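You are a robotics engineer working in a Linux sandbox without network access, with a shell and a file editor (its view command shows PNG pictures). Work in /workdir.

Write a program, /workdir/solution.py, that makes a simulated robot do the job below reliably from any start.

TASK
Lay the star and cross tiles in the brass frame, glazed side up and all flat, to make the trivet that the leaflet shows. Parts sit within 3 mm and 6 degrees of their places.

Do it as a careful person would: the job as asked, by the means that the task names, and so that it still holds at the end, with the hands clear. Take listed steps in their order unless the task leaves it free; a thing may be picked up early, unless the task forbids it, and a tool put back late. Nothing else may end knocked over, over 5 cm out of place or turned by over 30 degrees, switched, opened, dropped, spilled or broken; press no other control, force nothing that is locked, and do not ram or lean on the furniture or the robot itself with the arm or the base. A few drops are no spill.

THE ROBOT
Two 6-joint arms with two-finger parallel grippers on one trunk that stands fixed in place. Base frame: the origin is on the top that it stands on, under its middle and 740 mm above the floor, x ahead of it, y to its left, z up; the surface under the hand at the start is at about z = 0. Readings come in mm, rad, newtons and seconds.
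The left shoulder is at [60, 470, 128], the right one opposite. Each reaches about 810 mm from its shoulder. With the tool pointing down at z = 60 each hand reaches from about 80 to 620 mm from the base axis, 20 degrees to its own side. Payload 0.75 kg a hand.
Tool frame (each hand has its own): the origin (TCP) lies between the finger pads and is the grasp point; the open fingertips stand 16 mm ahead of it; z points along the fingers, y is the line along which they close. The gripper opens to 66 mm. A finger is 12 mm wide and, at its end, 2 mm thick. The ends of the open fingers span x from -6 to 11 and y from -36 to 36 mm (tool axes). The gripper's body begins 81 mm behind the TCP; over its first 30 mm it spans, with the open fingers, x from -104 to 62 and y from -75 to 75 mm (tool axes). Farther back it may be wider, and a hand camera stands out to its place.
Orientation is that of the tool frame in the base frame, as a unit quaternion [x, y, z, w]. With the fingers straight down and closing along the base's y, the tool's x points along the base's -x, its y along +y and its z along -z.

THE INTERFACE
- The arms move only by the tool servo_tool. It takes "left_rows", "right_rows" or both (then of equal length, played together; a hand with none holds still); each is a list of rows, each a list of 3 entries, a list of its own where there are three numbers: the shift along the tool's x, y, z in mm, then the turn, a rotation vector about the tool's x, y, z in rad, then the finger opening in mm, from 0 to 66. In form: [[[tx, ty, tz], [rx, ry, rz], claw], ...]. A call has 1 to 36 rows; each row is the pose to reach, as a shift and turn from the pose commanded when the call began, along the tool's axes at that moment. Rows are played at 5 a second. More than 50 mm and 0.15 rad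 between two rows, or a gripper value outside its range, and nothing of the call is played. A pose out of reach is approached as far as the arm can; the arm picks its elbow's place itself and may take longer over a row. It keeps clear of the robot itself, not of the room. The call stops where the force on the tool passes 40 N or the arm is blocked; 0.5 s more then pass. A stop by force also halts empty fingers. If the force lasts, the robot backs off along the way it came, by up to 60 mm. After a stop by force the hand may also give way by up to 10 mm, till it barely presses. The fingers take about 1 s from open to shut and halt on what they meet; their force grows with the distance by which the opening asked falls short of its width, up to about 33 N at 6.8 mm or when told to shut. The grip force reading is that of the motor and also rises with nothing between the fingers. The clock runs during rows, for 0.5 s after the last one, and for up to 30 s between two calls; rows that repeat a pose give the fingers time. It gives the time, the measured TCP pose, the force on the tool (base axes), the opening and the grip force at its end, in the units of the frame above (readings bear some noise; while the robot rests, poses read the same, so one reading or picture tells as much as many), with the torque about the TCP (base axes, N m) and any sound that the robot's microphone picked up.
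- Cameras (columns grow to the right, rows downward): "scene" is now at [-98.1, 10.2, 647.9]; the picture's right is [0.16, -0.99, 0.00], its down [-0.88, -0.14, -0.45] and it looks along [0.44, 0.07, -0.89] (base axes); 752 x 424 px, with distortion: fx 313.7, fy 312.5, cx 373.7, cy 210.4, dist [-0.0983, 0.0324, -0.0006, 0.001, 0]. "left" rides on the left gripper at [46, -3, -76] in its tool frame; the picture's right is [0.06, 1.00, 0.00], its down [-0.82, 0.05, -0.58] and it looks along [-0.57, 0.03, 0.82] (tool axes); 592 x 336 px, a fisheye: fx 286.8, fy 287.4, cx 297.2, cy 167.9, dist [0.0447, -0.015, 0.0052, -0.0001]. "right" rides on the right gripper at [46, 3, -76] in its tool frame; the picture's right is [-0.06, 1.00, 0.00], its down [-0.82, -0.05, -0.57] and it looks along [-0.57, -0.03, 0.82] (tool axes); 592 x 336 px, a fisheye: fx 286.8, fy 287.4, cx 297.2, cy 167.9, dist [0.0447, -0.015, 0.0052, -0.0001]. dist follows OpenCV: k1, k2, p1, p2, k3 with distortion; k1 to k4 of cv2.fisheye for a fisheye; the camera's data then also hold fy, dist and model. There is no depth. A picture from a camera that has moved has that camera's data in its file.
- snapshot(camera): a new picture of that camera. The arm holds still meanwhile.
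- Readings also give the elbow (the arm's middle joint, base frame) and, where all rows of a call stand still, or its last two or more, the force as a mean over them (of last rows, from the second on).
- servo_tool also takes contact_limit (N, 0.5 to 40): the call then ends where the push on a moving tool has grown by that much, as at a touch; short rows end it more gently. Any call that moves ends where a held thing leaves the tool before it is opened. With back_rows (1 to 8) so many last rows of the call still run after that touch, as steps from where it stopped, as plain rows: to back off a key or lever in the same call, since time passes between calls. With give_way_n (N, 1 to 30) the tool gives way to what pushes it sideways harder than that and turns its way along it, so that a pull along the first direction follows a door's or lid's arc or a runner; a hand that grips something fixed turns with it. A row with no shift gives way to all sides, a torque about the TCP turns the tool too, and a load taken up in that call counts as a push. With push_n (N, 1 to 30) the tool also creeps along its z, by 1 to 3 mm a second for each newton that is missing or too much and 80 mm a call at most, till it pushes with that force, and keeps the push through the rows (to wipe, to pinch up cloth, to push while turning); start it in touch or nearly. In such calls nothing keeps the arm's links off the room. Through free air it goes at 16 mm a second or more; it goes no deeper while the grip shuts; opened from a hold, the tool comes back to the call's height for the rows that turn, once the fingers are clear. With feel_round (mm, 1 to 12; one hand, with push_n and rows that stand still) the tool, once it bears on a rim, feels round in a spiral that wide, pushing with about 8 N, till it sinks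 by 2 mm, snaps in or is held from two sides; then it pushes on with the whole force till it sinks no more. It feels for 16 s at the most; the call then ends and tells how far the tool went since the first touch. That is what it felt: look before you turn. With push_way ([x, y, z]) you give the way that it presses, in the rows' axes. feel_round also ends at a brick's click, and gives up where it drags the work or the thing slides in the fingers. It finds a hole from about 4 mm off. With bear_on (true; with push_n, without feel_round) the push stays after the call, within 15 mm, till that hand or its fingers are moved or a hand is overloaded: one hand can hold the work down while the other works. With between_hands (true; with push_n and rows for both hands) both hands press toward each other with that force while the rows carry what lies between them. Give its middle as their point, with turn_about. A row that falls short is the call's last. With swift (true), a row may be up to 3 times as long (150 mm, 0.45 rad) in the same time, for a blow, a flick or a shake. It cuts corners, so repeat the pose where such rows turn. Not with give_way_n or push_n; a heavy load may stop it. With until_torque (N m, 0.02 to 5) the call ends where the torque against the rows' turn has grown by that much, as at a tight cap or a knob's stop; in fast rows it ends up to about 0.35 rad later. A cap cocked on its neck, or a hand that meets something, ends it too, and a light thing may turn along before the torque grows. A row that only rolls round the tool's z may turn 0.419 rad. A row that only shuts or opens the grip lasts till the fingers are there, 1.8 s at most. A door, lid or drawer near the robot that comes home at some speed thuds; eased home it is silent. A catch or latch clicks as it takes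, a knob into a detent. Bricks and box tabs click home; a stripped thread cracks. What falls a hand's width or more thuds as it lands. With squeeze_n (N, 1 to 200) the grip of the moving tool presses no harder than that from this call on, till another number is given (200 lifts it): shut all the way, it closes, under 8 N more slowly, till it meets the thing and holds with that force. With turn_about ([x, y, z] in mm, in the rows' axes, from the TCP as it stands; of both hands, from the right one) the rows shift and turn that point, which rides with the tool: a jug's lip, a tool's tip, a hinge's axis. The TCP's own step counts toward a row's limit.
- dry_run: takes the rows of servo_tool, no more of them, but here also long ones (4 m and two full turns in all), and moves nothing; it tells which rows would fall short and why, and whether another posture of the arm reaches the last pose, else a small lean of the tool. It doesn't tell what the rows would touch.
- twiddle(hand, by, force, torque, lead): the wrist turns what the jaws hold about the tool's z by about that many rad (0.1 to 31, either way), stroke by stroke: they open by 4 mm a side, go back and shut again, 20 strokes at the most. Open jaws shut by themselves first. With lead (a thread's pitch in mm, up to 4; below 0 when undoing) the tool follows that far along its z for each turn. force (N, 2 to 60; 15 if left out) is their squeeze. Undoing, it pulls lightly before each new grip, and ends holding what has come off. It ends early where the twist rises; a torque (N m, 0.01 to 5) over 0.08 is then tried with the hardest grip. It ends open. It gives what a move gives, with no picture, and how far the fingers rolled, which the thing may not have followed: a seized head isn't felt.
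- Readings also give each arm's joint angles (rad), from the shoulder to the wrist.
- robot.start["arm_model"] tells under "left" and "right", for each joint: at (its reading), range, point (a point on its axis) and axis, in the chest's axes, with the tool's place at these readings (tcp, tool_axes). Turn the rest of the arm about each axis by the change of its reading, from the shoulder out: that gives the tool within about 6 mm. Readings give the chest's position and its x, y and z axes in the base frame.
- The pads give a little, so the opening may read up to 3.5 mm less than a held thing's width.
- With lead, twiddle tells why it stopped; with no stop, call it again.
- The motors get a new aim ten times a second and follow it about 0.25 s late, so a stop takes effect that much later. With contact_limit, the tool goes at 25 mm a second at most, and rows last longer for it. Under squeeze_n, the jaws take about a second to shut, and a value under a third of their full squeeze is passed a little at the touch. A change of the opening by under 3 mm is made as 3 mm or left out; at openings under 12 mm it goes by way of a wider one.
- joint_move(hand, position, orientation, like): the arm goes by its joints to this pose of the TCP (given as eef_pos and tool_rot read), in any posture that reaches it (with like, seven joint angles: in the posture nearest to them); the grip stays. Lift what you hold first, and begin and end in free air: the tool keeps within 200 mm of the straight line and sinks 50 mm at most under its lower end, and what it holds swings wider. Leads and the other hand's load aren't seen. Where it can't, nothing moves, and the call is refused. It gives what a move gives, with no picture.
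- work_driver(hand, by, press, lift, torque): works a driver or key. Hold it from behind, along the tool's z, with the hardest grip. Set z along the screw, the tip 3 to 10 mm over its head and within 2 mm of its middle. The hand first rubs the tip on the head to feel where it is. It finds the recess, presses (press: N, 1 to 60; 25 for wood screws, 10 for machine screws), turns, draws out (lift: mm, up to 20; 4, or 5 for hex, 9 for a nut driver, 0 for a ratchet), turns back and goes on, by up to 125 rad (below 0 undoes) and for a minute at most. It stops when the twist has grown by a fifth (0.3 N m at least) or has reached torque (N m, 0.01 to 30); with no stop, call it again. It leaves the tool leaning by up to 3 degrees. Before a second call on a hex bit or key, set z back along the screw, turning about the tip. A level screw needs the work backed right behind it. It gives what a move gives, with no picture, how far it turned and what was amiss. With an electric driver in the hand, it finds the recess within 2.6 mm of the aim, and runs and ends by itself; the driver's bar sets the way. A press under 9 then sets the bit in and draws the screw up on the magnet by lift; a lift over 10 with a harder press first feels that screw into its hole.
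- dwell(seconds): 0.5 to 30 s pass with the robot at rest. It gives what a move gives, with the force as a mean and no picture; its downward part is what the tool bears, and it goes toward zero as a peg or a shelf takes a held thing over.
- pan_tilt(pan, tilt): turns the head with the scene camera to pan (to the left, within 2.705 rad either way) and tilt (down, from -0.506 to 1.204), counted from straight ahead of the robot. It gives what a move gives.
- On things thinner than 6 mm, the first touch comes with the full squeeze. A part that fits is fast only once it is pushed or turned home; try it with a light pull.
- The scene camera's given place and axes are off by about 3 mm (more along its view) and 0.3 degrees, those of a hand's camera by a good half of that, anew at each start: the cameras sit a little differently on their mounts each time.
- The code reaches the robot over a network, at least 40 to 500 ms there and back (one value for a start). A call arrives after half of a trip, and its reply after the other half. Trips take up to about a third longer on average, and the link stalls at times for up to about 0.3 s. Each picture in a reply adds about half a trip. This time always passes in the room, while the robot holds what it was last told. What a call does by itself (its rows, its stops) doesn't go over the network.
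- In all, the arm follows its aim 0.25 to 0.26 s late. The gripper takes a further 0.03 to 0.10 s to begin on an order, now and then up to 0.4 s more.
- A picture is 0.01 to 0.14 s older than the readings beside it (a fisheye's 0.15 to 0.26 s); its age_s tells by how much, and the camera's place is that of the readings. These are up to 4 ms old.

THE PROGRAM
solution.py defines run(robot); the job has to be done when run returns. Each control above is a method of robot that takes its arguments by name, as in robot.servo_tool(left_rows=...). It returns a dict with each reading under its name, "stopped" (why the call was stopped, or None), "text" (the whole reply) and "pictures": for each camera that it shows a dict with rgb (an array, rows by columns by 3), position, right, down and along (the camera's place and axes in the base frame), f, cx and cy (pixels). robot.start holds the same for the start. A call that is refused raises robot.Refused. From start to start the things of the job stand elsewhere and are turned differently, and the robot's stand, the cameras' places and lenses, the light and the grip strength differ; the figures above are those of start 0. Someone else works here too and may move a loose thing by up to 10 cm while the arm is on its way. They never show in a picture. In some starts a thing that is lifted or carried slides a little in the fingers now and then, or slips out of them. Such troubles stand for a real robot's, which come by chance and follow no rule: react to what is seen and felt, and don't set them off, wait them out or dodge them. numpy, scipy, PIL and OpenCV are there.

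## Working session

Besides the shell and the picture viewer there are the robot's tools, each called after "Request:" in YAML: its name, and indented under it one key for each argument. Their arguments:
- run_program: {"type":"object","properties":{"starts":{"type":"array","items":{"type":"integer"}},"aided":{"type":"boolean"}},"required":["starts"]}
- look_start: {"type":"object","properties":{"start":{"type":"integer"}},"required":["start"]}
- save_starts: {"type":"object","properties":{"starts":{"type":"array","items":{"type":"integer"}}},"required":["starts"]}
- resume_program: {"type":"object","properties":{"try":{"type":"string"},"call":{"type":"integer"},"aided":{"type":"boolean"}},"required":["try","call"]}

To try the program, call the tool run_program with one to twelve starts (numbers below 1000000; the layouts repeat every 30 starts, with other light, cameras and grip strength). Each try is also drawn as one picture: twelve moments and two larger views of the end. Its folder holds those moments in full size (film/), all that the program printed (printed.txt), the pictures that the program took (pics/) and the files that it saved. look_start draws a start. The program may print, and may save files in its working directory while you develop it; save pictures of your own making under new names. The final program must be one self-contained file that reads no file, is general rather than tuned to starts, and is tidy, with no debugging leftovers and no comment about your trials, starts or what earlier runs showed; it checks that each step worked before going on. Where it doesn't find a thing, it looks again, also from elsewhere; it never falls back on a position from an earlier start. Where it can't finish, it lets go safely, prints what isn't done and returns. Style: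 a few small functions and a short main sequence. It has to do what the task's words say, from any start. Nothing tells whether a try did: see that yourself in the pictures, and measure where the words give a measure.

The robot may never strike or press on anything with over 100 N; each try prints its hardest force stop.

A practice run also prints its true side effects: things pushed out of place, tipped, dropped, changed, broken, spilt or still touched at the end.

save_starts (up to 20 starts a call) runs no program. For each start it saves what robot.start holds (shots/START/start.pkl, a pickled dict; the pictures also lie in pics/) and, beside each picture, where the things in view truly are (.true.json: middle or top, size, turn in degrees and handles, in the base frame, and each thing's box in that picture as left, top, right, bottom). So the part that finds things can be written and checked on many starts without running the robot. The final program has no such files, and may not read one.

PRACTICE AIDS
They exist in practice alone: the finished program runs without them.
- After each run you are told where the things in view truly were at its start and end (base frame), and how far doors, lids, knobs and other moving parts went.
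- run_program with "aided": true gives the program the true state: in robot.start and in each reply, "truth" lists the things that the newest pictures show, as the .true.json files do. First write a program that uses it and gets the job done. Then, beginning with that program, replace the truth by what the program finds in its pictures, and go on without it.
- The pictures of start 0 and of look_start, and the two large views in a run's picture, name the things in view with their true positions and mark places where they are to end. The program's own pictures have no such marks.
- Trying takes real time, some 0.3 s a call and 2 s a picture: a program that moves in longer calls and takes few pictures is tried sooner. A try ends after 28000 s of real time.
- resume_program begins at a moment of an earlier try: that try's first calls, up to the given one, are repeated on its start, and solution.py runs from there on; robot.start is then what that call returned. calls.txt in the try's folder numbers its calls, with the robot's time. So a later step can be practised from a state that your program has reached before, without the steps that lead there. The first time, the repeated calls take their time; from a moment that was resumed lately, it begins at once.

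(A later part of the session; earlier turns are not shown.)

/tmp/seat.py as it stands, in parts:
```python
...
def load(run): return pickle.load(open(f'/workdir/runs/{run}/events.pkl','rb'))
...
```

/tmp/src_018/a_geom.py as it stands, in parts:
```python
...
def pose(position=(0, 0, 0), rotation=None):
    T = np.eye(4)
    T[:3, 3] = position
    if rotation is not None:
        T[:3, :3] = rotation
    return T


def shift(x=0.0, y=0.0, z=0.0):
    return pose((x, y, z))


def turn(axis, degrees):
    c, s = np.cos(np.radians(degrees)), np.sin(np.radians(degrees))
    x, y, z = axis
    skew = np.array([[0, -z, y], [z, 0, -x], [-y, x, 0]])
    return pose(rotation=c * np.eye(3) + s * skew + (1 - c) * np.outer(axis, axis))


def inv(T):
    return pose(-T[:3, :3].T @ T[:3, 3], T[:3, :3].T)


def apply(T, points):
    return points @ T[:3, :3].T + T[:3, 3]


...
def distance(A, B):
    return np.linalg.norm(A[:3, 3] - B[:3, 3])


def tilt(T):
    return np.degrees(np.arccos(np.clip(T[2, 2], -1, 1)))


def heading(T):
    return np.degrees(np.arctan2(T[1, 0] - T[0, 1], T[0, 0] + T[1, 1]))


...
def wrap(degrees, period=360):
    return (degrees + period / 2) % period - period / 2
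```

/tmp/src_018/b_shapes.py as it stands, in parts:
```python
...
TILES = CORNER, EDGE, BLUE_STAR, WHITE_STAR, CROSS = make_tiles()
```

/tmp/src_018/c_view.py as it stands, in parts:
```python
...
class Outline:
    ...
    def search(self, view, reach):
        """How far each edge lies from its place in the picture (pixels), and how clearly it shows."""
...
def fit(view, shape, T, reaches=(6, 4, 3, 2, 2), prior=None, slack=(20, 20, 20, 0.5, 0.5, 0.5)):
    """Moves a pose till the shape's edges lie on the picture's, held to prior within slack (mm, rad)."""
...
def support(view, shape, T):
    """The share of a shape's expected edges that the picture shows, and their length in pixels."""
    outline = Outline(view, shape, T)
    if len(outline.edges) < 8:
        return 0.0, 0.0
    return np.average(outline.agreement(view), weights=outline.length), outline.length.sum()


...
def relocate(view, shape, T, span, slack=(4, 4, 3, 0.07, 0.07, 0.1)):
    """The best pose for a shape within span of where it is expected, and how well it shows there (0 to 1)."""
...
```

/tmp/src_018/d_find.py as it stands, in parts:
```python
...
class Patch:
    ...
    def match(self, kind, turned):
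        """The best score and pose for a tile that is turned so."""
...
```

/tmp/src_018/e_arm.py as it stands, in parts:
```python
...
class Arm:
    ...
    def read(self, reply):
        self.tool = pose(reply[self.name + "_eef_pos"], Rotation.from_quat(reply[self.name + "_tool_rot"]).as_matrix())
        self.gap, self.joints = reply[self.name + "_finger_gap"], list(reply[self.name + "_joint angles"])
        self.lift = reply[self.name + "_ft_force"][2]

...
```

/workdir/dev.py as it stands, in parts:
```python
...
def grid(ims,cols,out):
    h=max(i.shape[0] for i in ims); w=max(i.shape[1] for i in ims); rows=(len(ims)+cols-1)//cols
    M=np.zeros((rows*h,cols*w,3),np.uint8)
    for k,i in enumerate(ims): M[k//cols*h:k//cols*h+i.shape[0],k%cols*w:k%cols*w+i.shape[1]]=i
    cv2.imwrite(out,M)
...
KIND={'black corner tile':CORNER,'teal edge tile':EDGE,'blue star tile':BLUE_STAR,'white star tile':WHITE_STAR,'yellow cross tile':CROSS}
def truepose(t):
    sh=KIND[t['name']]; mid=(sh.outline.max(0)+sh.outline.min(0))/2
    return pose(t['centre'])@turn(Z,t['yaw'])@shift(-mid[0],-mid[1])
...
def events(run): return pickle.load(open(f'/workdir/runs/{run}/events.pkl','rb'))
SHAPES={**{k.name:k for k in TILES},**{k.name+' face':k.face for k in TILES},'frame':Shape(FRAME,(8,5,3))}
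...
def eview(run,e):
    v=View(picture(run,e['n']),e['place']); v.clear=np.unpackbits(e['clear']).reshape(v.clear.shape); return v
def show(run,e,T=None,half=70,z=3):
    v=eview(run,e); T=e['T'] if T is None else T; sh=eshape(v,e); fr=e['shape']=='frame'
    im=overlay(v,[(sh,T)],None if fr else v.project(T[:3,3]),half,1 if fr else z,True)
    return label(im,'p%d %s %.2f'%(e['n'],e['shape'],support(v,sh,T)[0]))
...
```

```bash
cd /workdir && cat > lays.py <<'EOF'
import re,sys,glob,numpy as np
np.set_printoptions(precision=1,suppress=True,linewidth=200)
def vec(s): return np.array(s.split(),float)
rows=[]
for f in sum((sorted(glob.glob(f'runs/{a}*/trace.txt')) for a in sys.argv[1:]),[]):
    seat={};cur=None
    for l in open(f):
        m=re.match(r'\s*(\d+) c\d+ p\d+ +(.*)',l)
        if not m: continue
        t,s=m[1],m[2]
        k=s.split()[0]
        if k in('TAKE','NUDGE','SETBACK','FINAL','LAY') and cur:
            rows.append(cur);cur=None
        if k in('LAY','NUDGE'): cur=dict(run=f.split('/')[1],t=t,kind=k,i=int(s.split()[1]),moves={},before=dict(seat),miss=None,n=0,opened=False)
        if k=='miss' and cur: cur['miss']=vec(re.search(r'\[(.*?)\]',s)[1]); cur['rel']=re.search(r'release (\S+)',s)[1]; cur['n']+=1
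        if k=='grip' and cur and s.split()[1]!='0': cur['opened']=True
        if k=='seat' and 'True' in s:
            i=int(s.split()[1]); a,b=map(vec,re.findall(r'\[(.*?)\]',s)); seat[i]=np.r_[a,b]
            if cur and cur['opened']: cur['moves'].setdefault(i,seat[i])
if __name__=='__main__':
    for r in rows:
        own=r['moves'].get(r['i'])
        d={i:(v-r['before'][i])[:3] for i,v in r['moves'].items() if i in r['before'] and i!=r['i'] and np.linalg.norm((v-r['before'][i])[:3])>1.3}
        bad=own is None or np.linalg.norm(own[:3])>2.2 or np.linalg.norm(own[3:])>3.5
        if r['kind']=='NUDGE': print(r['run'][4:],r['t'],'  NUDGE',r['i'],r['before'].get(r['i']),'->',own,d or '')
        elif bad or d: print(r['run'][4:],r['t'],'LAY',r['i'],'miss',r['miss'],'rel',r.get('rel'),'own',own,d or '')
    for lo,hi in((0,4),(4,8),(8,10),(10,12),(12,13)):
        R=[r for r in rows if r['kind']=='LAY' and lo<=r['i']<hi and r['i'] in r['moves']]
        o=np.array([r['moves'][r['i']] for r in R]); print(lo,len(R),'mean',o.mean(0),'sd',o.std(0),'misses',np.mean([r['n'] for r in R]).round(1),'rel',np.percentile([float(r['rel']) for r in R],[0,50,100]))
EOF
python3 lays.py 018 | sed 's/array//g'
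```

```text
start11 1233 LAY 12 miss [0.2 0.1] rel 7.5 own [ 0.5  0.7  0.   0.   0.  -0.9] {3: ([-1.1, -1. ,  3.2])}
start11 1260   NUDGE 3 [-1.3 -0.7  3.2  1.3  0.8  0. ] -> [-0.9  0.3  0.   0.   0.   0.1] 
start13 1042 LAY 9 miss None rel None own None 
start13 1403 LAY 12 miss [0.3 0.2] rel 7.0 own [ 0.  -0.7  0.   0.   0.  -0.4] {10: ([0.9, 1.2, 0. ]), 3: ([-0.6, -1.1,  3.1])}
start13 1440   NUDGE 3 [ 0.1 -0.6  3.1  0.5  1.5 -0.2] -> [4.2 2.3 0.  0.  0.  0.2] {7: ([2.7, 0. , 0. ]), 9: ([-1.4, -3.3,  0. ])}
start13 1547   NUDGE 7 [2.4 0.6 0.  0.  0.  0.2] -> [-2.6 -1.   0.   0.   0.  -0.1] {9: ([2.9, 3.3, 0. ]), 12: ([-1.9, -1.1,  0. ]), 3: ([-4.9,  0.1,  0. ])}
start13 1618   NUDGE 12 [-1.9 -1.8  0.   0.   0.   0.4] -> [ 0.2  0.5  0.   0.   0.  -0.6] {8: ([ 0.3, -2. ,  0. ])}
start13 1674   NUDGE 3 [-0.7  2.4  0.   0.   0.  -0.7] -> [-0.6  0.1  0.   0.   0.  -1. ] 
start13 1731   NUDGE 7 [-2.4 -0.8  0.   0.   0.  -0.2] -> [-1.  -0.2  0.   0.   0.  -0.3] 
start19 925 LAY 8 miss [1.1 0.5] rel 7.5 own [ 0.5 -1.3  0.   0.   0.  -0.8] {1: ([-0.6, -1.5,  0. ])}
start22 369 LAY 1 miss [ 0.5 14.7] rel 3.0 own None 
start22 711 LAY 2 miss [1.1 1.3] rel 5.5 own [1.7 2.3 0.  0.  0.  1.9] 
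start22 741   NUDGE 2 [1.7 2.3 0.  0.  0.  1.9] -> [ 1.6 -0.8  0.6 -2.5 -5.4  1.8] 
start22 778   NUDGE 2 [ 1.6 -0.8  0.6 -2.5 -5.4  1.8] -> [-0.3 -0.2  0.2 -3.8 -6.7  0.5] 
start22 992 LAY 2 miss [1.2 0.1] rel 5.5 own [ 2.9  0.5  0.   0.   0.  -1.9] 
start22 1031   NUDGE 2 [ 2.9  0.5  0.   0.   0.  -1.9] -> [ 1.6 -1.9  2.8  3.3  0.2 -1.1] 
start22 1088   NUDGE 2 [ 1.6 -1.9  2.8  3.3  0.2 -1.1] -> [-0.3 -2.6  3.2  3.6  0.5 -0.6] 
start22 1639 LAY 9 miss [2.  2.1] rel 6.5 own [ 0.2  0.6  0.   0.   0.  -1.2] {3: ([-0.6, -2.2,  0. ])}
start22 1720 LAY 10 miss [ 0.9 -0.8] rel 7.5 own [-0.6  0.3  0.   0.   0.  -0.3] {2: ([-2.3, -1.9,  0. ])}
start26 358 LAY 0 miss [1.1 0.5] rel 4.0 own [-0.4  2.5  0.   0.   0.  -0.2] 
start26 383   NUDGE 0 [-0.4  2.5  0.   0.   0.  -0.2] -> [ 0.  -0.8  0.   0.   0.   0.1] 
start26 467 LAY 2 miss [0.9 0.8] rel 4.0 own [ 0.2  2.4  0.   0.   0.  -0.8] 
start26 508   NUDGE 2 [ 0.2  2.4  0.   0.   0.  -0.8] -> [ 2.6 -0.8  0.   0.   0.  -0. ] 
start26 552   NUDGE 2 [ 2.6 -0.8  0.   0.   0.  -0. ] -> [-0.2 -0.8  0.   0.   0.   0. ] 
start26 651 LAY 1 miss [1.  0.5] rel 5.0 own [ 0.7  2.7  0.   0.   0.  -4. ] 
start26 690   NUDGE 1 [ 0.7  2.7  0.   0.   0.  -4. ] -> [-0.6  0.8  0.   0.   0.  -2. ] 
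start26 865 LAY 3 miss [ 0.7 -0.4] rel 5.5 own [1.9 2.5 0.  0.  0.  1.4] 
start26 902   NUDGE 3 [1.9 2.5 0.  0.  0.  1.4] -> [-0.9 -0.8  0.   0.   0.  -0.1] 
start26 1259 LAY 8 miss [ 0.6 -0. ] rel 7.5 own [-1.8  0.3  0.   0.   0.   0.1] {1: ([-0.4, -2. ,  0. ])}
start26 1432 LAY 11 miss [ 0.4 -0.5] rel 7.0 own [ 1.4 -0.2  0.   0.   0.  -0.4] {4: ([ 1.9, -0.8,  0. ])}
start29 1166 LAY 8 miss [ 0.2 -0.7] rel 7.0 own [-0.4 -1.1  0.   0.   0.   0.7] {1: ([-0.4, -2.5,  0. ])}
start29 1219 LAY 9 miss [ 0.6 -0.1] rel 7.0 own [ 0.  -0.1  0.   0.   0.  -0.3] {7: ([ 1.6, -0.9,  0. ])}
start29 1278 LAY 11 miss [ 0.3 -0.6] rel 6.5 own [0.1 0.1 0.  0.  0.  1.2] {4: ([ 2.4, -0.2,  0. ]), 8: ([1.8, 0.4, 0. ])}
start29 1309   NUDGE 4 [ 2.5 -1.   0.   0.   0.  -0. ] -> [-0.8 -1.   0.   0.   0.  -0.2] 
start29 1393 LAY 10 miss [0.6 0.4] rel 6.0 own [0.3 0.2 0.  0.  0.  0.3] {5: ([-1.1, -1.3,  0. ])}
start29 1457 LAY 12 miss [ 0.8 -1. ] rel 7.5 own [-0.6  1.   0.   0.   0.  -0.5] {3: ([-1.4, -0.5,  4.4])}
start29 1497   NUDGE 3 [-1.1 -0.   4.4  1.6 -0.6 -0.1] -> [0.6 0.9 0.  0.  0.  0.7] 
start49 494 LAY 1 miss [0.4 0. ] rel 5.0 own [ 0.8  2.7  0.   0.   0.  -1.4] 
start49 539   NUDGE 1 [ 0.8  2.7  0.   0.   0.  -1.4] -> [-0.   0.9  0.   0.   0.  -0.8] 
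start49 733 LAY 2 miss [0.5 0. ] rel 5.5 own [ 1.7  1.4  0.   0.   0.  -0.6] 
start49 1165 LAY 11 miss [0.7 0.3] rel 6.5 own [-0.3  0.7  0.   0.   0.   0.1] {4: ([ 3.1, -0.9,  0. ]), 8: ([ 2., -2.,  0.])}
start49 1210   NUDGE 4 [ 2.6 -1.   0.   0.   0.  -0. ] -> [-2.2 -0.5  0.   0.   0.  -0.4] {1: ([ 0.1, -1.9,  0. ])}
start49 1293 LAY 10 miss [ 0.5 -1. ] rel 7.5 own [ 0.7 -1.   0.   0.   0.  -0.1] {2: ([-1.8, -2.5,  0. ])}
start49 1380 LAY 12 miss [ 0.4 -0.7] rel 6.0 own [-0.5 -1.2  0.   0.   0.  -0.1] {10: ([0.1, 1.7, 0. ])}
start5 210 LAY 0 miss [ 1.1 -0.1] rel 5.5 own [2.3 1.4 0.  0.  0.  2.3] 
start5 241   NUDGE 0 [2.3 1.4 0.  0.  0.  2.3] -> [-0.4 -0.7  0.   0.   0.   0.6] 
start5 690 LAY 6 miss [ 0.8 -0.1] rel 0.5 own [-2.4 -0.8  0.   0.   0.   0.1] 
start5 716   NUDGE 6 [-2.4 -0.8  0.   0.   0.   0.1] -> [-1.5 -1.   0.   0.   0.   0.2] 
start5 785 LAY 8 miss [0.2 0.3] rel 7.0 own [-0.1  0.1  0.   0.   0.   0.3] {4: ([-2.3, -0.6,  0. ])}
start5 836 LAY 9 miss [0.8 0.1] rel 7.5 own [ 1.1 -0.5  0.   0.   0.  -0.4] {7: ([ 5.9, -1.2,  0. ])}
start5 860   NUDGE 7 [ 4.7 -1.1  0.   0.   0.  -0. ] -> [ 1.4  0.2  0.   0.   0.  -0.1] 
start5 937 LAY 11 miss [ 0.5 -0.4] rel 6.5 own [0.7 0.1 0.  0.  0.  0.4] {4: ([3.4, 0. , 0. ]), 7: ([-1.7, -0.3,  0. ])}
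start6 786 LAY 8 miss [ 1.3 -0.8] rel 7.5 own [0.9 0.1 0.  0.  0.  0.5] {1: ([-1. , -2.1,  0. ])}
start6 844 LAY 9 miss [ 1.2 -0.2] rel 6.5 own [-0.7  0.7  0.   0.   0.  -1. ] {7: ([ 0.3, -1.9,  0. ])}
start6 981 LAY 10 miss [ 0.8 -0.6] rel 7.0 own [-0.4 -0.5  0.   0.   0.  -0.1] {2: ([-1.3, -0.1,  0. ])}
start6 1030 LAY 12 miss [ 1.6 -0.1] rel 6.5 own [ 1.5  0.1  0.   0.   0.  -0.3] {9: ([ 1.3, -0.4,  0. ])}
start7 1018 LAY 5 miss [0.7 0.2] rel 0.5 own [ 0.  -0.3  0.   0.   0.   0.1] {1: ([ 0.4, -0.1,  1.3])}
start7 1052   NUDGE 1 [-0.1 -1.1  1.3 -3.9  1.2  1.9] -> [-1.   0.6  0.   0.   0.   0.2] 
start7 1186 LAY 9 miss [ 0.7 -0.2] rel 6.0 own [-0.4 -0.   0.   0.   0.   0.5] {6: ([-3.5, -0.4,  0. ])}
start7 1212   NUDGE 6 [-3.2 -0.6  0.   0.   0.  -0.2] -> [ 2.3 -0.7  0.   0.   0.   0.2] 
start7 1265   NUDGE 6 [ 2.3 -0.7  0.   0.   0.   0.2] -> [-2.8 -0.7  0.   0.   0.  -0.1] 
start7 1560   NUDGE 6 [-5.3  2.9 -3.4 29.6 16.7 -0.4] -> [-0.5  2.5  4.  37.1  5.3 -0.1] 
0 42 mean [ 0.5  0.6  0.   0.   0.  -0.4] sd [0.9 1.1 0.  0.  0.  1.4] misses 3.4 rel [2.  4.  6.5]
4 40 mean [-0.1 -0.1  0.   0.   0.   0. ] sd [0.8 0.5 0.  0.  0.  0.3] misses 2.8 rel [0.5 0.5 3.5]
8 20 mean [ 0.1  0.1  0.   0.   0.  -0.1] sd [0.9 0.7 0.  0.  0.  0.5] misses 2.7 rel [6. 7. 8.]
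10 20 mean [0.  0.1 0.  0.  0.  0. ] sd [0.7 0.7 0.  0.  0.  0.5] misses 3.0 rel [3. 7. 8.]
12 10 mean [ 0.2 -0.   0.   0.   0.  -0.2] sd [0.9 0.6 0.  0.  0.  0.5] misses 3.1 rel [6.  7.5 8. ]
```

```bash
cd /workdir && export OMP_NUM_THREADS=1 OPENBLAS_NUM_THREADS=1 && sed -n 80,140p dev.py; cat > /tmp/z1.py <<'EOF'
exec(open('dev.py').read())
R=[]
for run in sorted(glob.glob('runs/018_*')):
    run=run[5:]
    if run[-2:] in('12','27'): continue
    fr=None
    for e in events(run):
        if e['kind']!='reloc': continue
        if e['shape']=='frame': fr=e['T']; continue
        if not e['shape'].endswith('face') or e['share']<.5: continue
        T=inv(fr)@e['T']; kind=SHAPES[e['shape'][:-5]]
        tr=e['truth']; F=[t for t in tr if 'frame' in t['name']]
        if not F: continue
        F=F[0]; best=None
        for k in range(4):
            TF=pose((*F['centre'][:2],9))@turn(Z,F['yaw']+90*k)
            if abs(wrap(heading(TF)-heading(fr)))<30: break
        c=[t for t in tr if KIND.get(t['name']) is kind]
        if not c: continue
        t=min(c,key=lambda t:distance(inv(TF)@truepose(t),T))
        if distance(inv(TF)@truepose(t),T)>12: continue
        R.append((run,e['n'],kind.name,distance(e['place'],e['T']),T[2,3]-7,tilt(T),t['centre'][2]-16,t['tilt'],e['share']))
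pickle.dump(R,open('/tmp/z1.pkl','wb'))
for k in TILES:
    for lo,hi in((0,110),(110,140),(140,200)):
        a=np.array([r[4:6] for r in R if r[2]==k.name and lo<r[3]<=hi and r[6]==0 and r[7]<=1])
        if len(a): print(k.name,lo,len(a),'z',np.percentile(a[:,0],[0,5,50,95,100]),'tilt',np.percentile(a[:,1],[50,95,100]))
print('truly raised'); 
for r in R:
    if r[6]!=0 or r[7]>1: print(r[:3],np.array(r[3:]))
EOF
python3 /tmp/z1.py | awk 'NR<20 || NR%3==0'
```

```text
def episodes(run):
    out=[]
    for l in open(f'/workdir/runs/{run}/trace.txt'):
        m=re.match(r'\s*(\d+) c\d+ p(\d+)\s+recog (\d) \[([^\]]*)\] (.*) share (\S+)',l)
        if m:
            if m[3]=='1': out.append(dict(run=run,spot=np.array(m[4].split(),float),n=[],res=[],t=int(m[1])))
            out[-1]['n'].append(int(m[2])); out[-1]['res'].append((m[5],float(m[6])))
    return out
def eshape(v,e):
    if e['shape']=='frame' and e.get('trivet'): return trivet(v,e['T0'],*[[Piece(SHAPES[k],T) for k,T in L] for L in e['trivet']])
    return SHAPES[e['shape']]
corner 0 21 z [-1.15 -1.12 -0.75  0.    0.04] tilt [0.35 0.67 0.86]
corner 110 125 z [-1.67 -1.02 -0.36  0.33  0.79] tilt [0.44 6.01 6.48]
corner 140 240 z [-1.93 -1.15 -0.63  0.49  4.4 ] tilt [0.56 1.61 7.7 ]
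edge 0 49 z [-0.41 -0.29  0.43  2.42  3.22] tilt [ 0.49 35.77 37.58]
edge 110 84 z [-0.7  -0.33  0.11  0.56  1.26] tilt [ 0.56  0.96 32.31]
edge 140 162 z [-3.44 -1.36 -0.3   0.22  4.02] tilt [ 0.4   0.86 37.5 ]
blue star 110 1 z [0.97 0.97 0.97 0.97 0.97] tilt [0.38 0.38 0.38]
blue star 140 98 z [0.49 0.61 0.9  1.36 1.79] tilt [0.25 0.47 0.64]
white star 110 2 z [0.4  0.41 0.58 0.74 0.76] tilt [0.46 0.59 0.61]
white star 140 44 z [-0.46 -0.17  0.42  0.67  0.7 ] tilt [0.39 0.52 0.58]
cross 0 8 z [0.04 0.04 0.06 0.08 0.08] tilt [0.31 0.35 0.36]
cross 110 4 z [0.07 0.08 0.15 0.17 0.17] tilt [0.19 0.62 0.68]
cross 140 13 z [-0.36 -0.32  0.07  0.42  0.45] tilt [0.36 0.65 0.84]
truly raised
('018_start26', 94, 'corner') [104.95   0.8    0.34   1.     3.     0.64]
('018_start26', 95, 'corner') [105.08   1.04   0.5    1.     3.     0.63]
('018_start26', 96, 'corner') [104.59   1.09   0.55   1.     4.     0.63]
('018_start26', 97, 'corner') [104.79   1.13   0.5    1.     4.     0.64]
('018_start26', 98, 'corner') [104.86   1.31   0.96   1.     4.     0.63]
```

```bash
cd /workdir && export OMP_NUM_THREADS=1 OPENBLAS_NUM_THREADS=1 && cat > /tmp/z2.py <<'EOF'
exec(open('dev.py').read())
R=pickle.load(open('/tmp/z1.pkl','rb')); ok={(r[0],r[1],r[2]) for r in R if r[6]==0 and r[7]<=1}
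rng=np.random.default_rng(0); out=[]
def level(T,view,frame):
    T=inv(frame)@T; eye=apply(inv(frame),view.place[:3,3]); way=T[:3,3]+7*Z-eye
    return frame@pose(eye+way*(14-eye[2])/way[2]-7*Z)@turn(Z,heading(T))
def flatfit(v,sh,T,fr):
    T=level(T,v,fr)
    return fit(v,sh,T,(3,2,2,2),slack=(4,4,.15,.002,.002,.1))
for run in sorted({r[0] for r in R}):
    for e in events(run):
        if e['kind']!='reloc': continue
        if e['shape']=='frame': fr=e['T']; continue
        if not e['shape'].endswith('face') or (run,e['n'],e['shape'][:-5]) not in ok or e['share']<.5: continue
        odd=tilt(inv(fr)@e['T'])>3 or abs((inv(fr)@e['T'])[2,3]-7)>2.4
        if not odd and rng.random()>.35: continue
        v=eview(run,e); sh=SHAPES[e['shape']]
        F=flatfit(v,sh,e['T'],fr); s0=support(v,sh,e['T'])[0]; s1=support(v,sh,F)[0]
        half=15 if 'corner' in e['shape'] else 25
        S=[]
        for tl in (6,10):
            c=F[:3,3]; ax=turn(Z,rng.uniform(0,360))[:3,0]
            fr2=pose(c-Z*half*np.sin(np.radians(tl)))@turn(ax,tl)@pose(-c)@fr
            S.append(support(v,sh,flatfit(v,sh,F,fr2))[0])
        out.append((run,e['n'],e['shape'],odd,distance(e['place'],e['T']),s0,s1,*S))
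pickle.dump(out,open('/tmp/z2.pkl','wb'))
for k in TILES:
  for lo,hi in((0,135),(135,200)):
    a=np.array([o[5:] for o in out if o[2]==k.name+' face' and not o[3] and lo<o[4]<=hi])
    if len(a): print(k.name,lo,len(a),'free-flat',np.percentile(a[:,0]-a[:,1],[50,95,100]),'6deg',np.percentile(a[:,0]-a[:,2],[0,10,50]),'10deg',np.percentile(a[:,0]-a[:,3],[0,10,50]))
for o in [o for o in out if o[3]][::2]: print(o[:3],np.array(o[4:]))
EOF
python3 /tmp/z2.py
```

```text
corner 0 29 free-flat [0.   0.02 0.05] 6deg [-0.06 -0.03  0.02] 10deg [-0.02 -0.    0.15]
corner 135 84 free-flat [0.01 0.02 0.02] 6deg [-0.    0.02  0.07] 10deg [0.02 0.06 0.16]
edge 0 30 free-flat [0.   0.01 0.02] 6deg [0.05 0.08 0.12] 10deg [0.11 0.16 0.33]
edge 135 64 free-flat [0.   0.02 0.03] 6deg [-0.01  0.06  0.15] 10deg [-0.    0.15  0.28]
blue star 135 39 free-flat [0.01 0.03 0.03] 6deg [0.19 0.22 0.32] 10deg [0.26 0.3  0.46]
white star 135 16 free-flat [0.   0.01 0.01] 6deg [0.13 0.18 0.35] 10deg [0.28 0.31 0.49]
cross 0 3 free-flat [0. 0. 0.] 6deg [0.35 0.35 0.36] 10deg [0.47 0.47 0.47]
cross 135 2 free-flat [0. 0. 0.] 6deg [0.17 0.17 0.17] 10deg [0.43 0.43 0.45]
('018_start11', 215, 'corner face') [152.91   0.71   0.66   0.63   0.41]
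('018_start22', 128, 'corner face') [150.37   0.78   0.78   0.76   0.78]
('018_start22', 130, 'corner face') [139.44   0.94   0.95   0.94   0.9 ]
('018_start22', 132, 'corner face') [114.07   0.95   0.95   0.91   0.82]
('018_start22', 134, 'corner face') [113.52   0.95   0.94   0.89   0.92]
('018_start22', 136, 'corner face') [114.34   0.95   0.94   0.94   0.  ]
('018_start22', 138, 'corner face') [114.73   0.96   0.94   0.94   0.92]
('018_start22', 140, 'corner face') [115.1    0.95   0.94   0.89   0.47]
('018_start22', 199, 'corner face') [146.52   0.73   0.62   0.7    0.64]
('018_start22', 214, 'corner face') [145.55   0.79   0.59   0.73   0.78]
('018_start29', 261, 'corner face') [172.14   0.86   0.85   0.82   0.72]
('018_start7', 249, 'edge face') [168.49   0.78   0.31   0.29   0.29]
('018_start7', 257, 'edge face') [119.1    0.9    0.51   0.24   0.25]
('018_start7', 259, 'edge face') [108.06   0.91   0.59   0.62   0.56]
('018_start7', 261, 'edge face') [107.89   0.92   0.56   0.64   0.3 ]
('018_start7', 263, 'edge face') [107.49   0.92   0.57   0.62   0.22]
('018_start7', 265, 'edge face') [106.89   0.93   0.63   0.71   0.41]
```

```bash
cd /workdir && export OMP_NUM_THREADS=1 OPENBLAS_NUM_THREADS=1 && cat > /tmp/z3.py <<'EOF'
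exec(open('dev.py').read())
ims=[]
for run,n,sh in (('018_start7',257,'edge face'),('018_start7',245,'edge'),('018_start7',222,'edge'),('018_start22',199,'corner face'),('018_start22',214,'corner face'),('018_start22',132,'corner face')):
    c=[e for e in events(run) if e['kind']=='reloc' and e['n']==n and e['shape']==sh]
    e=max(c,key=lambda e:tilt(e['T']))
    ims.append(show(run,e,half=80,z=3))
    print(run,n,e['T'][:3,3],tilt(e['T']),[(t['centre'],t['tilt']) for t in e['truth'] if t['name'].split()[1]==sh.split()[0] and np.linalg.norm(np.array(t['centre'])-e['T'][:3,3])<40])
grid(ims,3,'v/a.png')
EOF
python3 /tmp/z3.py
```

```text
018_start7 257 [251.57  46.8   16.8 ] 29.23848657997846 [([248.0, 40.0, 16.0], 0)]
018_start7 245 [245.28  53.51  10.81] 13.336499849944873 [([248.0, 40.0, 16.0], 0)]
018_start7 222 [235.36  62.61  18.08] 3.2851045055610686 [([248.0, 40.0, 16.0], 0)]
018_start22 199 [208.26  54.22  19.23] 5.724909092005925 [([212.0, 51.0, 16.0], 0)]
018_start22 214 [210.16  55.45  20.18] 5.775342361733354 [([214.0, 52.0, 16.0], 0)]
018_start22 132 [210.06  55.63  16.81] 8.333952887810492 [([213.0, 51.0, 16.0], 0)]
```

View /workdir/v/a.png

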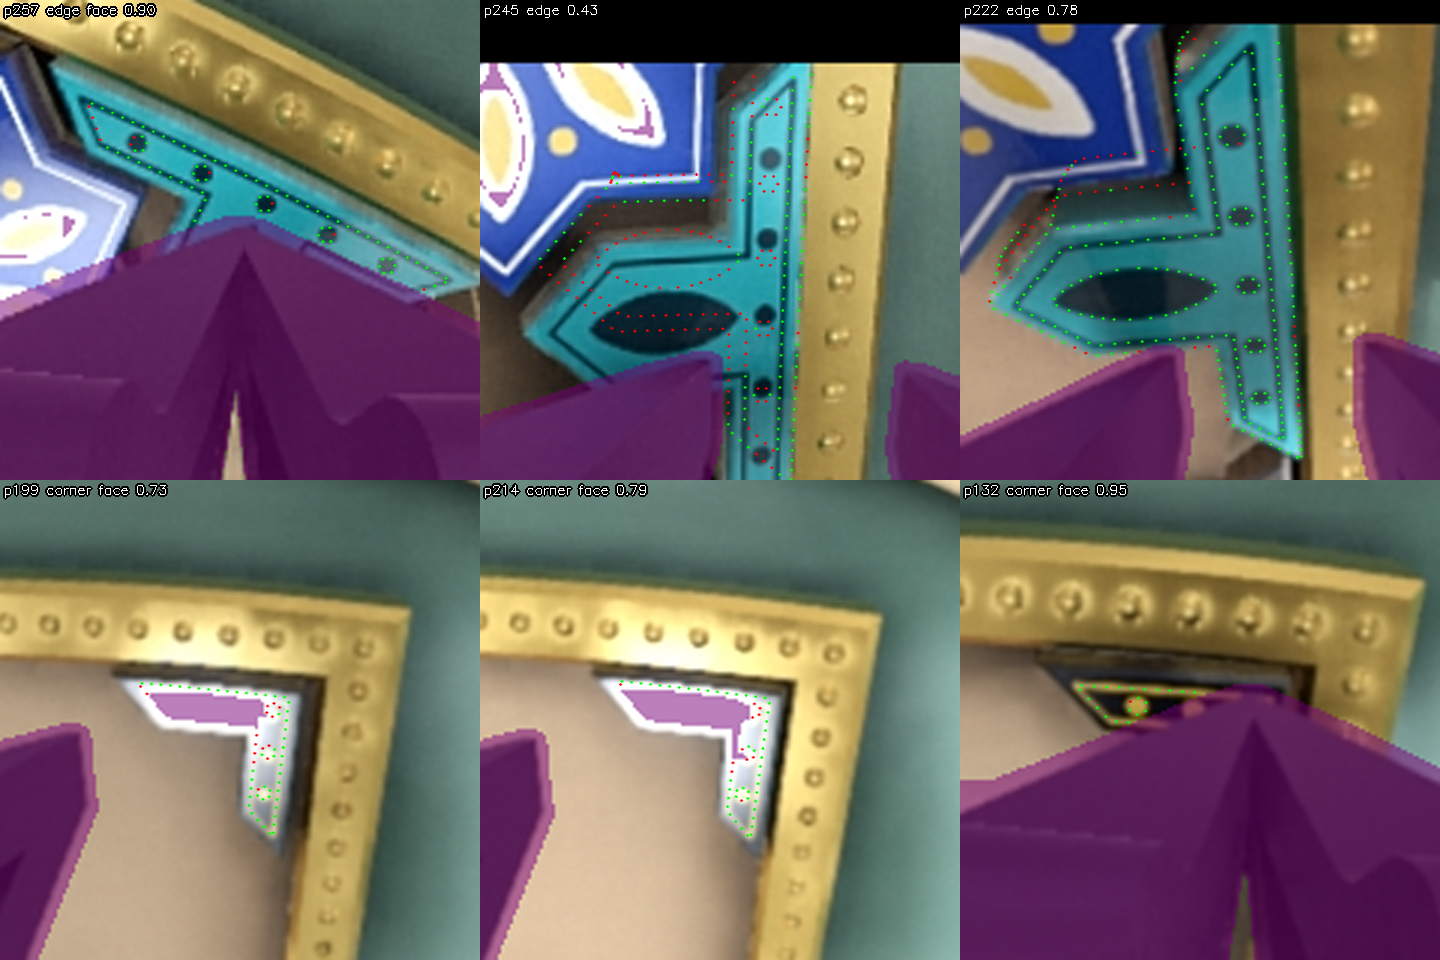

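```bash
cd /workdir && export OMP_NUM_THREADS=1 OPENBLAS_NUM_THREADS=1 && cat > /tmp/n1.py <<'EOF'
import re,glob,numpy as np
np.set_printoptions(precision=1,suppress=True,linewidth=200)
V=lambda s:np.array(s.split(),float)
for f in sorted(glob.glob('runs/018_*/trace.txt')):
    on=False
    for l in open(f):
        s=l.split(None,3)[-1]
        if s.startswith('NUDGE'): on=True; P=[]; i=s.split()[1]; t=l.split()[0]
        if on and s.startswith('push'):
            a,b,c=map(V,re.findall(r'\[(.*?)\]',s)); P.append((a,b,c))
            if a[2]>5:
                on=False; D=P[1:-1]; aim=sum((d[0] for d in D),np.zeros(3)); hand=sum((d[1] for d in D),np.zeros(3))
                print(f.split('/')[1][4:],t,i,'down %.1f F %.0f'%(P[0][1][2],P[0][2][2]),'n',len(D),'aim',aim[:2],'hand',hand[:2],'Fend',P[-2][2],'spring',b)
EOF
python3 /tmp/n1.py; grep -h "grip 0 " runs/018_start{5,6,7}/trace.txt | awk '{print $7}' | sort -n | uniq -c | awk '{printf "%s(%s) ",$2,$1}'
```

```text
start11 1260 3 down -2.8 F 12 n 0 aim [0. 0.] hand [0. 0.] Fend [-0.8  1.7 11.7] spring [-1.9  5.   0.6]
start13 1440 3 down -2.5 F 10 n 8 aim [ 5.4 -8. ] hand [ 1.5 -4.3] Fend [-4.9 13.4 12.5] spring [ 2.1 -0.9  3.9]
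start13 1547 7 down -0.7 F 9 n 8 aim [-1.   9.6] hand [-0.9  5.2] Fend [ 2.3 -8.4  7.8] spring [-1.7  7.4  0.2]
start13 1618 12 down -1.5 F 11 n 8 aim [-7.   6.1] hand [0.2 2. ] Fend [ 0.3 -4.7  8.2] spring [-6.3  0.7  2.5]
start13 1674 3 down -3.1 F 9 n 8 aim [-9.6 -2.4] hand [-0.8  0.1] Fend [ 2.3 -1.1  7.1] spring [-7.1  3.3  0.2]
start13 1731 7 down -1.5 F 9 n 3 aim [ 0.9 -3.6] hand [ 0.3 -1.6] Fend [-2.5  6.8  6.9] spring [-0.3  1.6  2.2]
start22 741 2 down -2.1 F 10 n 7 aim [1.6 8.3] hand [0.  2.3] Fend [ 2.4 -5.6 10.5] spring [1.3 8.1 0.5]
start22 778 2 down -2.1 F 11 n 8 aim [7.5 1.6] hand [ 2.1 -1.3] Fend [-2.5  1.7  7.4] spring [5.  6.9 0.4]
start22 1031 2 down -1.1 F 13 n 8 aim [6.6 6.9] hand [0.4 0.2] Fend [-1.5 -5.1 10.3] spring [ 5.9  9.1 -0.2]
start22 1088 2 down -0.1 F 14 n 8 aim [7.6 5.6] hand [ 0.6 -0.3] Fend [-2.2 -2.  12.3] spring [5.4 7.4 0.4]
start26 383 0 down -0.0 F 13 n 8 aim [ 0.8 -9.6] hand [ 0.  -2.8] Fend [ 0.7  6.9 10.1] spring [ 0.4 -7.1 -0. ]
start26 508 2 down -2.0 F 11 n 7 aim [-1.7  8.4] hand [-1.   3.1] Fend [ 3.7 -5.7  8.6] spring [-4.1  6.5  0. ]
start26 552 2 down -1.9 F 11 n 6 aim [ 7.2 -1. ] hand [ 2.1 -1.7] Fend [-4.8  4.8  8.3] spring [1.3 3.4 2.6]
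start26 690 1 down -0.6 F 11 n 8 aim [ 8.2 -5.1] hand [0.5 0.4] Fend [-2.  -0.1  9.1] spring [ 3.9 -7.2  0.9]
start26 902 3 down -1.6 F 14 n 8 aim [-6.4  7.2] hand [-2.8  2.8] Fend [ 2.5 -6.4  9.1] spring [-4.2  7.3  0.5]
start29 1309 4 down -0.4 F 13 n 8 aim [-9.6  1.3] hand [-0.3  0.5] Fend [ 5.4  4.6 10.5] spring [-8.2 -2.6  0.4]
start29 1497 3 down -1.4 F 11 n 0 aim [0. 0.] hand [0. 0.] Fend [-0.8  1.6 10.6] spring [-1.6  4.2  0.7]
start49 539 1 down -2.3 F 7 n 8 aim [ 7.7 -5.9] hand [1.  0.2] Fend [-1.2  2.1  9.3] spring [ 4.8 -8.5  1.4]
start49 1210 4 down -2.5 F 10 n 8 aim [-8.7  4.3] hand [0.  0.5] Fend [2.5 1.6 9.6] spring [-7.9 -0.4  0.4]
start5 241 0 down -1.0 F 10 n 8 aim [-8.8 -4.8] hand [-2.4 -2.3] Fend [4.1 5.1 9.2] spring [-5.7 -5.1  0.2]
start5 716 6 down -1.8 F 8 n 8 aim [-9.6 -2.1] hand [-0.2  0.2] Fend [ 5.2 -5.9  8.5] spring [-7.8  2.1  1.3]
start5 860 7 down -0.2 F 12 n 4 aim [0.7 4.8] hand [1.7 3.4] Fend [-3.6 -5.9  8.1] spring [-1.4 -1.7  2.1]
start7 1052 1 down -2.5 F 10 n 4 aim [-4.6  1.3] hand [-0.2  0.3] Fend [ 2.3  0.7 10. ] spring [-5.7 -1.5  0.5]
start7 1212 6 down -1.1 F 11 n 8 aim [-9.6 -0.2] hand [-0.4 -0.2] Fend [ 3.5 -2.6  9.6] spring [-8.9  2.4 -0. ]
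start7 1265 6 down -1.2 F 14 n 8 aim [9.3 1.1] hand [ 1.2 -1.5] Fend [-4.   3.2  8. ] spring [5.5 4.9 1. ]
start7 1560 6 down -1.7 F 9 n 8 aim [-6.6  7. ] hand [-1.4  2.2] Fend [ 4.5 -9.2  7. ] spring [-5.3  7.3  0. ]
0.0(7) 7.6(11) 7.7(1) 12.9(3) 17.2(4) 17.4(8) 36.8(2) 37.5(1) 53.4(1) 53.5(1) 53.6(3) 53.8(5) 53.9(1) 55.2(1) 
```

```bash
cd /workdir && export OMP_NUM_THREADS=1 OPENBLAS_NUM_THREADS=1 && cat > /tmp/z4.py <<'EOF'
exec(open('dev.py').read())
R=pickle.load(open('/tmp/z1.pkl','rb')); ok={(r[0],r[1],r[2]) for r in R if r[6]==0 and r[7]<=1}
rng=np.random.default_rng(0); out=[]
FLAT=(4,4,.3,.003,.003,.1)
for run in sorted({r[0] for r in R}):
    for e in events(run):
        if e['kind']!='reloc': continue
        if e['shape']=='frame': fr=e['T']; continue
        if not e['shape'].endswith('face') or (run,e['n'],e['shape'][:-5]) not in ok or e['share']<.5: continue
        odd=tilt(inv(fr)@e['T'])>3 or abs((inv(fr)@e['T'])[2,3]-7)>2.4
        if not odd and rng.random()>.25: continue
        v=eview(run,e); sh=SHAPES[e['shape']]; kind=SHAPES[e['shape'][:-5]]
        T0=inv(fr)@e['T0']; t=time.time()
        F,s=relocate(v,sh,fr@shift(*T0[:2,3],7)@turn(Z,heading(T0)),7.5,FLAT); t=time.time()-t
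        Fr=[t for t in e['truth'] if 'frame' in t['name']][0]
        for k in range(4):
            TF=pose((*Fr['centre'][:2],9))@turn(Z,Fr['yaw']+90*k)
            if abs(wrap(heading(TF)-heading(fr)))<30: break
        err=lambda F:min(np.linalg.norm((inv(TF)@truepose(t)-inv(fr)@F)[:2,3]) for t in e['truth'] if KIND.get(t['name']) is kind)
        T=inv(fr)@e['T']; eye=apply(inv(fr),v.place[:3,3]); way=T[:3,3]+7*Z-eye; L=fr@pose(eye+way*(14-eye[2])/way[2]-7*Z)
        out.append((run,e['n'],e['shape'],odd,distance(e['place'],e['T']),e['share'],s,err(F),err(L),(inv(fr)@F)[2,3]-7,t))
for k in TILES:
    a=np.array([o[5:] for o in out if o[2]==k.name+' face' and not o[3]])
    print(k.name,len(a),'free-flat',np.percentile(a[:,0]-a[:,1],[0,50,95,100]),'err flat',np.percentile(a[:,2],[50,90,100]),'err old',np.percentile(a[:,3],[50,90,100]),'z',np.percentile(a[:,4],[0,50,100]),a[:,5].mean().round(2))
for o in [o for o in out if o[3]][::2]: print(o[:3],np.array(o[4:]))
EOF
python3 /tmp/z4.py
```

```text
corner 95 free-flat [-0.01  0.01  0.01  0.03] err flat [0.67 1.06 1.49] err old [0.65 1.09 1.5 ] z [-0.22 -0.03  0.13] 0.17
edge 65 free-flat [-0.    0.    0.01  0.03] err flat [0.53 0.89 1.09] err old [0.52 0.9  1.09] z [-0.17 -0.03  0.08] 0.21
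blue star 14 free-flat [0.   0.   0.01 0.01] err flat [0.53 0.96 1.33] err old [0.53 0.94 1.04] z [0.42 0.57 0.68] 0.52
white star 15 free-flat [-0.    0.    0.01  0.02] err flat [0.63 0.86 1.12] err old [0.53 0.82 0.91] z [-0.13  0.26  0.53] 0.5
cross 5 free-flat [0. 0. 0. 0.] err flat [0.35 0.47 0.51] err old [0.37 0.47 0.54] z [-0.02  0.02  0.05] 0.27
('018_start11', 215, 'corner face') [152.91   0.56   0.59   0.22   1.63  -0.01   0.16]
('018_start22', 128, 'corner face') [150.37   0.66   0.54   1.17   1.4    0.03   0.18]
('018_start22', 130, 'corner face') [139.44   0.83   0.84   0.98   1.72   0.01   0.16]
('018_start22', 132, 'corner face') [114.07   0.62   0.63   0.87   1.57   0.01   0.12]
('018_start22', 134, 'corner face') [113.52   0.55   0.56   0.71   1.65   0.02   0.13]
('018_start22', 136, 'corner face') [114.34   0.56   0.56   0.7    1.79   0.02   0.11]
('018_start22', 138, 'corner face') [114.73   0.57   0.56   0.56   1.74   0.02   0.12]
('018_start22', 140, 'corner face') [115.1    0.58   0.57   0.55   1.59   0.03   0.11]
('018_start22', 199, 'corner face') [146.52   0.6    0.53   1.48   1.2    0.13   0.16]
('018_start22', 214, 'corner face') [145.55   0.63   0.45   0.9    1.23   0.14   0.18]
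('018_start29', 261, 'corner face') [172.14   0.73   0.74   1.35   1.59   0.01   0.18]
('018_start7', 249, 'edge face') [168.49   0.62   0.63   0.19   3.71  -0.13   0.22]
('018_start7', 257, 'edge face') [119.1    0.79   0.93   0.5    4.6   -0.04   0.17]
('018_start7', 259, 'edge face') [108.06   0.68   0.75   0.04   4.61  -0.07   0.16]
('018_start7', 261, 'edge face') [107.89   0.69   0.74   0.17   5.    -0.09   0.15]
('018_start7', 263, 'edge face') [107.49   0.7    0.74   0.15   5.15  -0.1    0.15]
('018_start7', 265, 'edge face') [106.89   0.72   0.74   0.64   5.87  -0.09   0.15]
```

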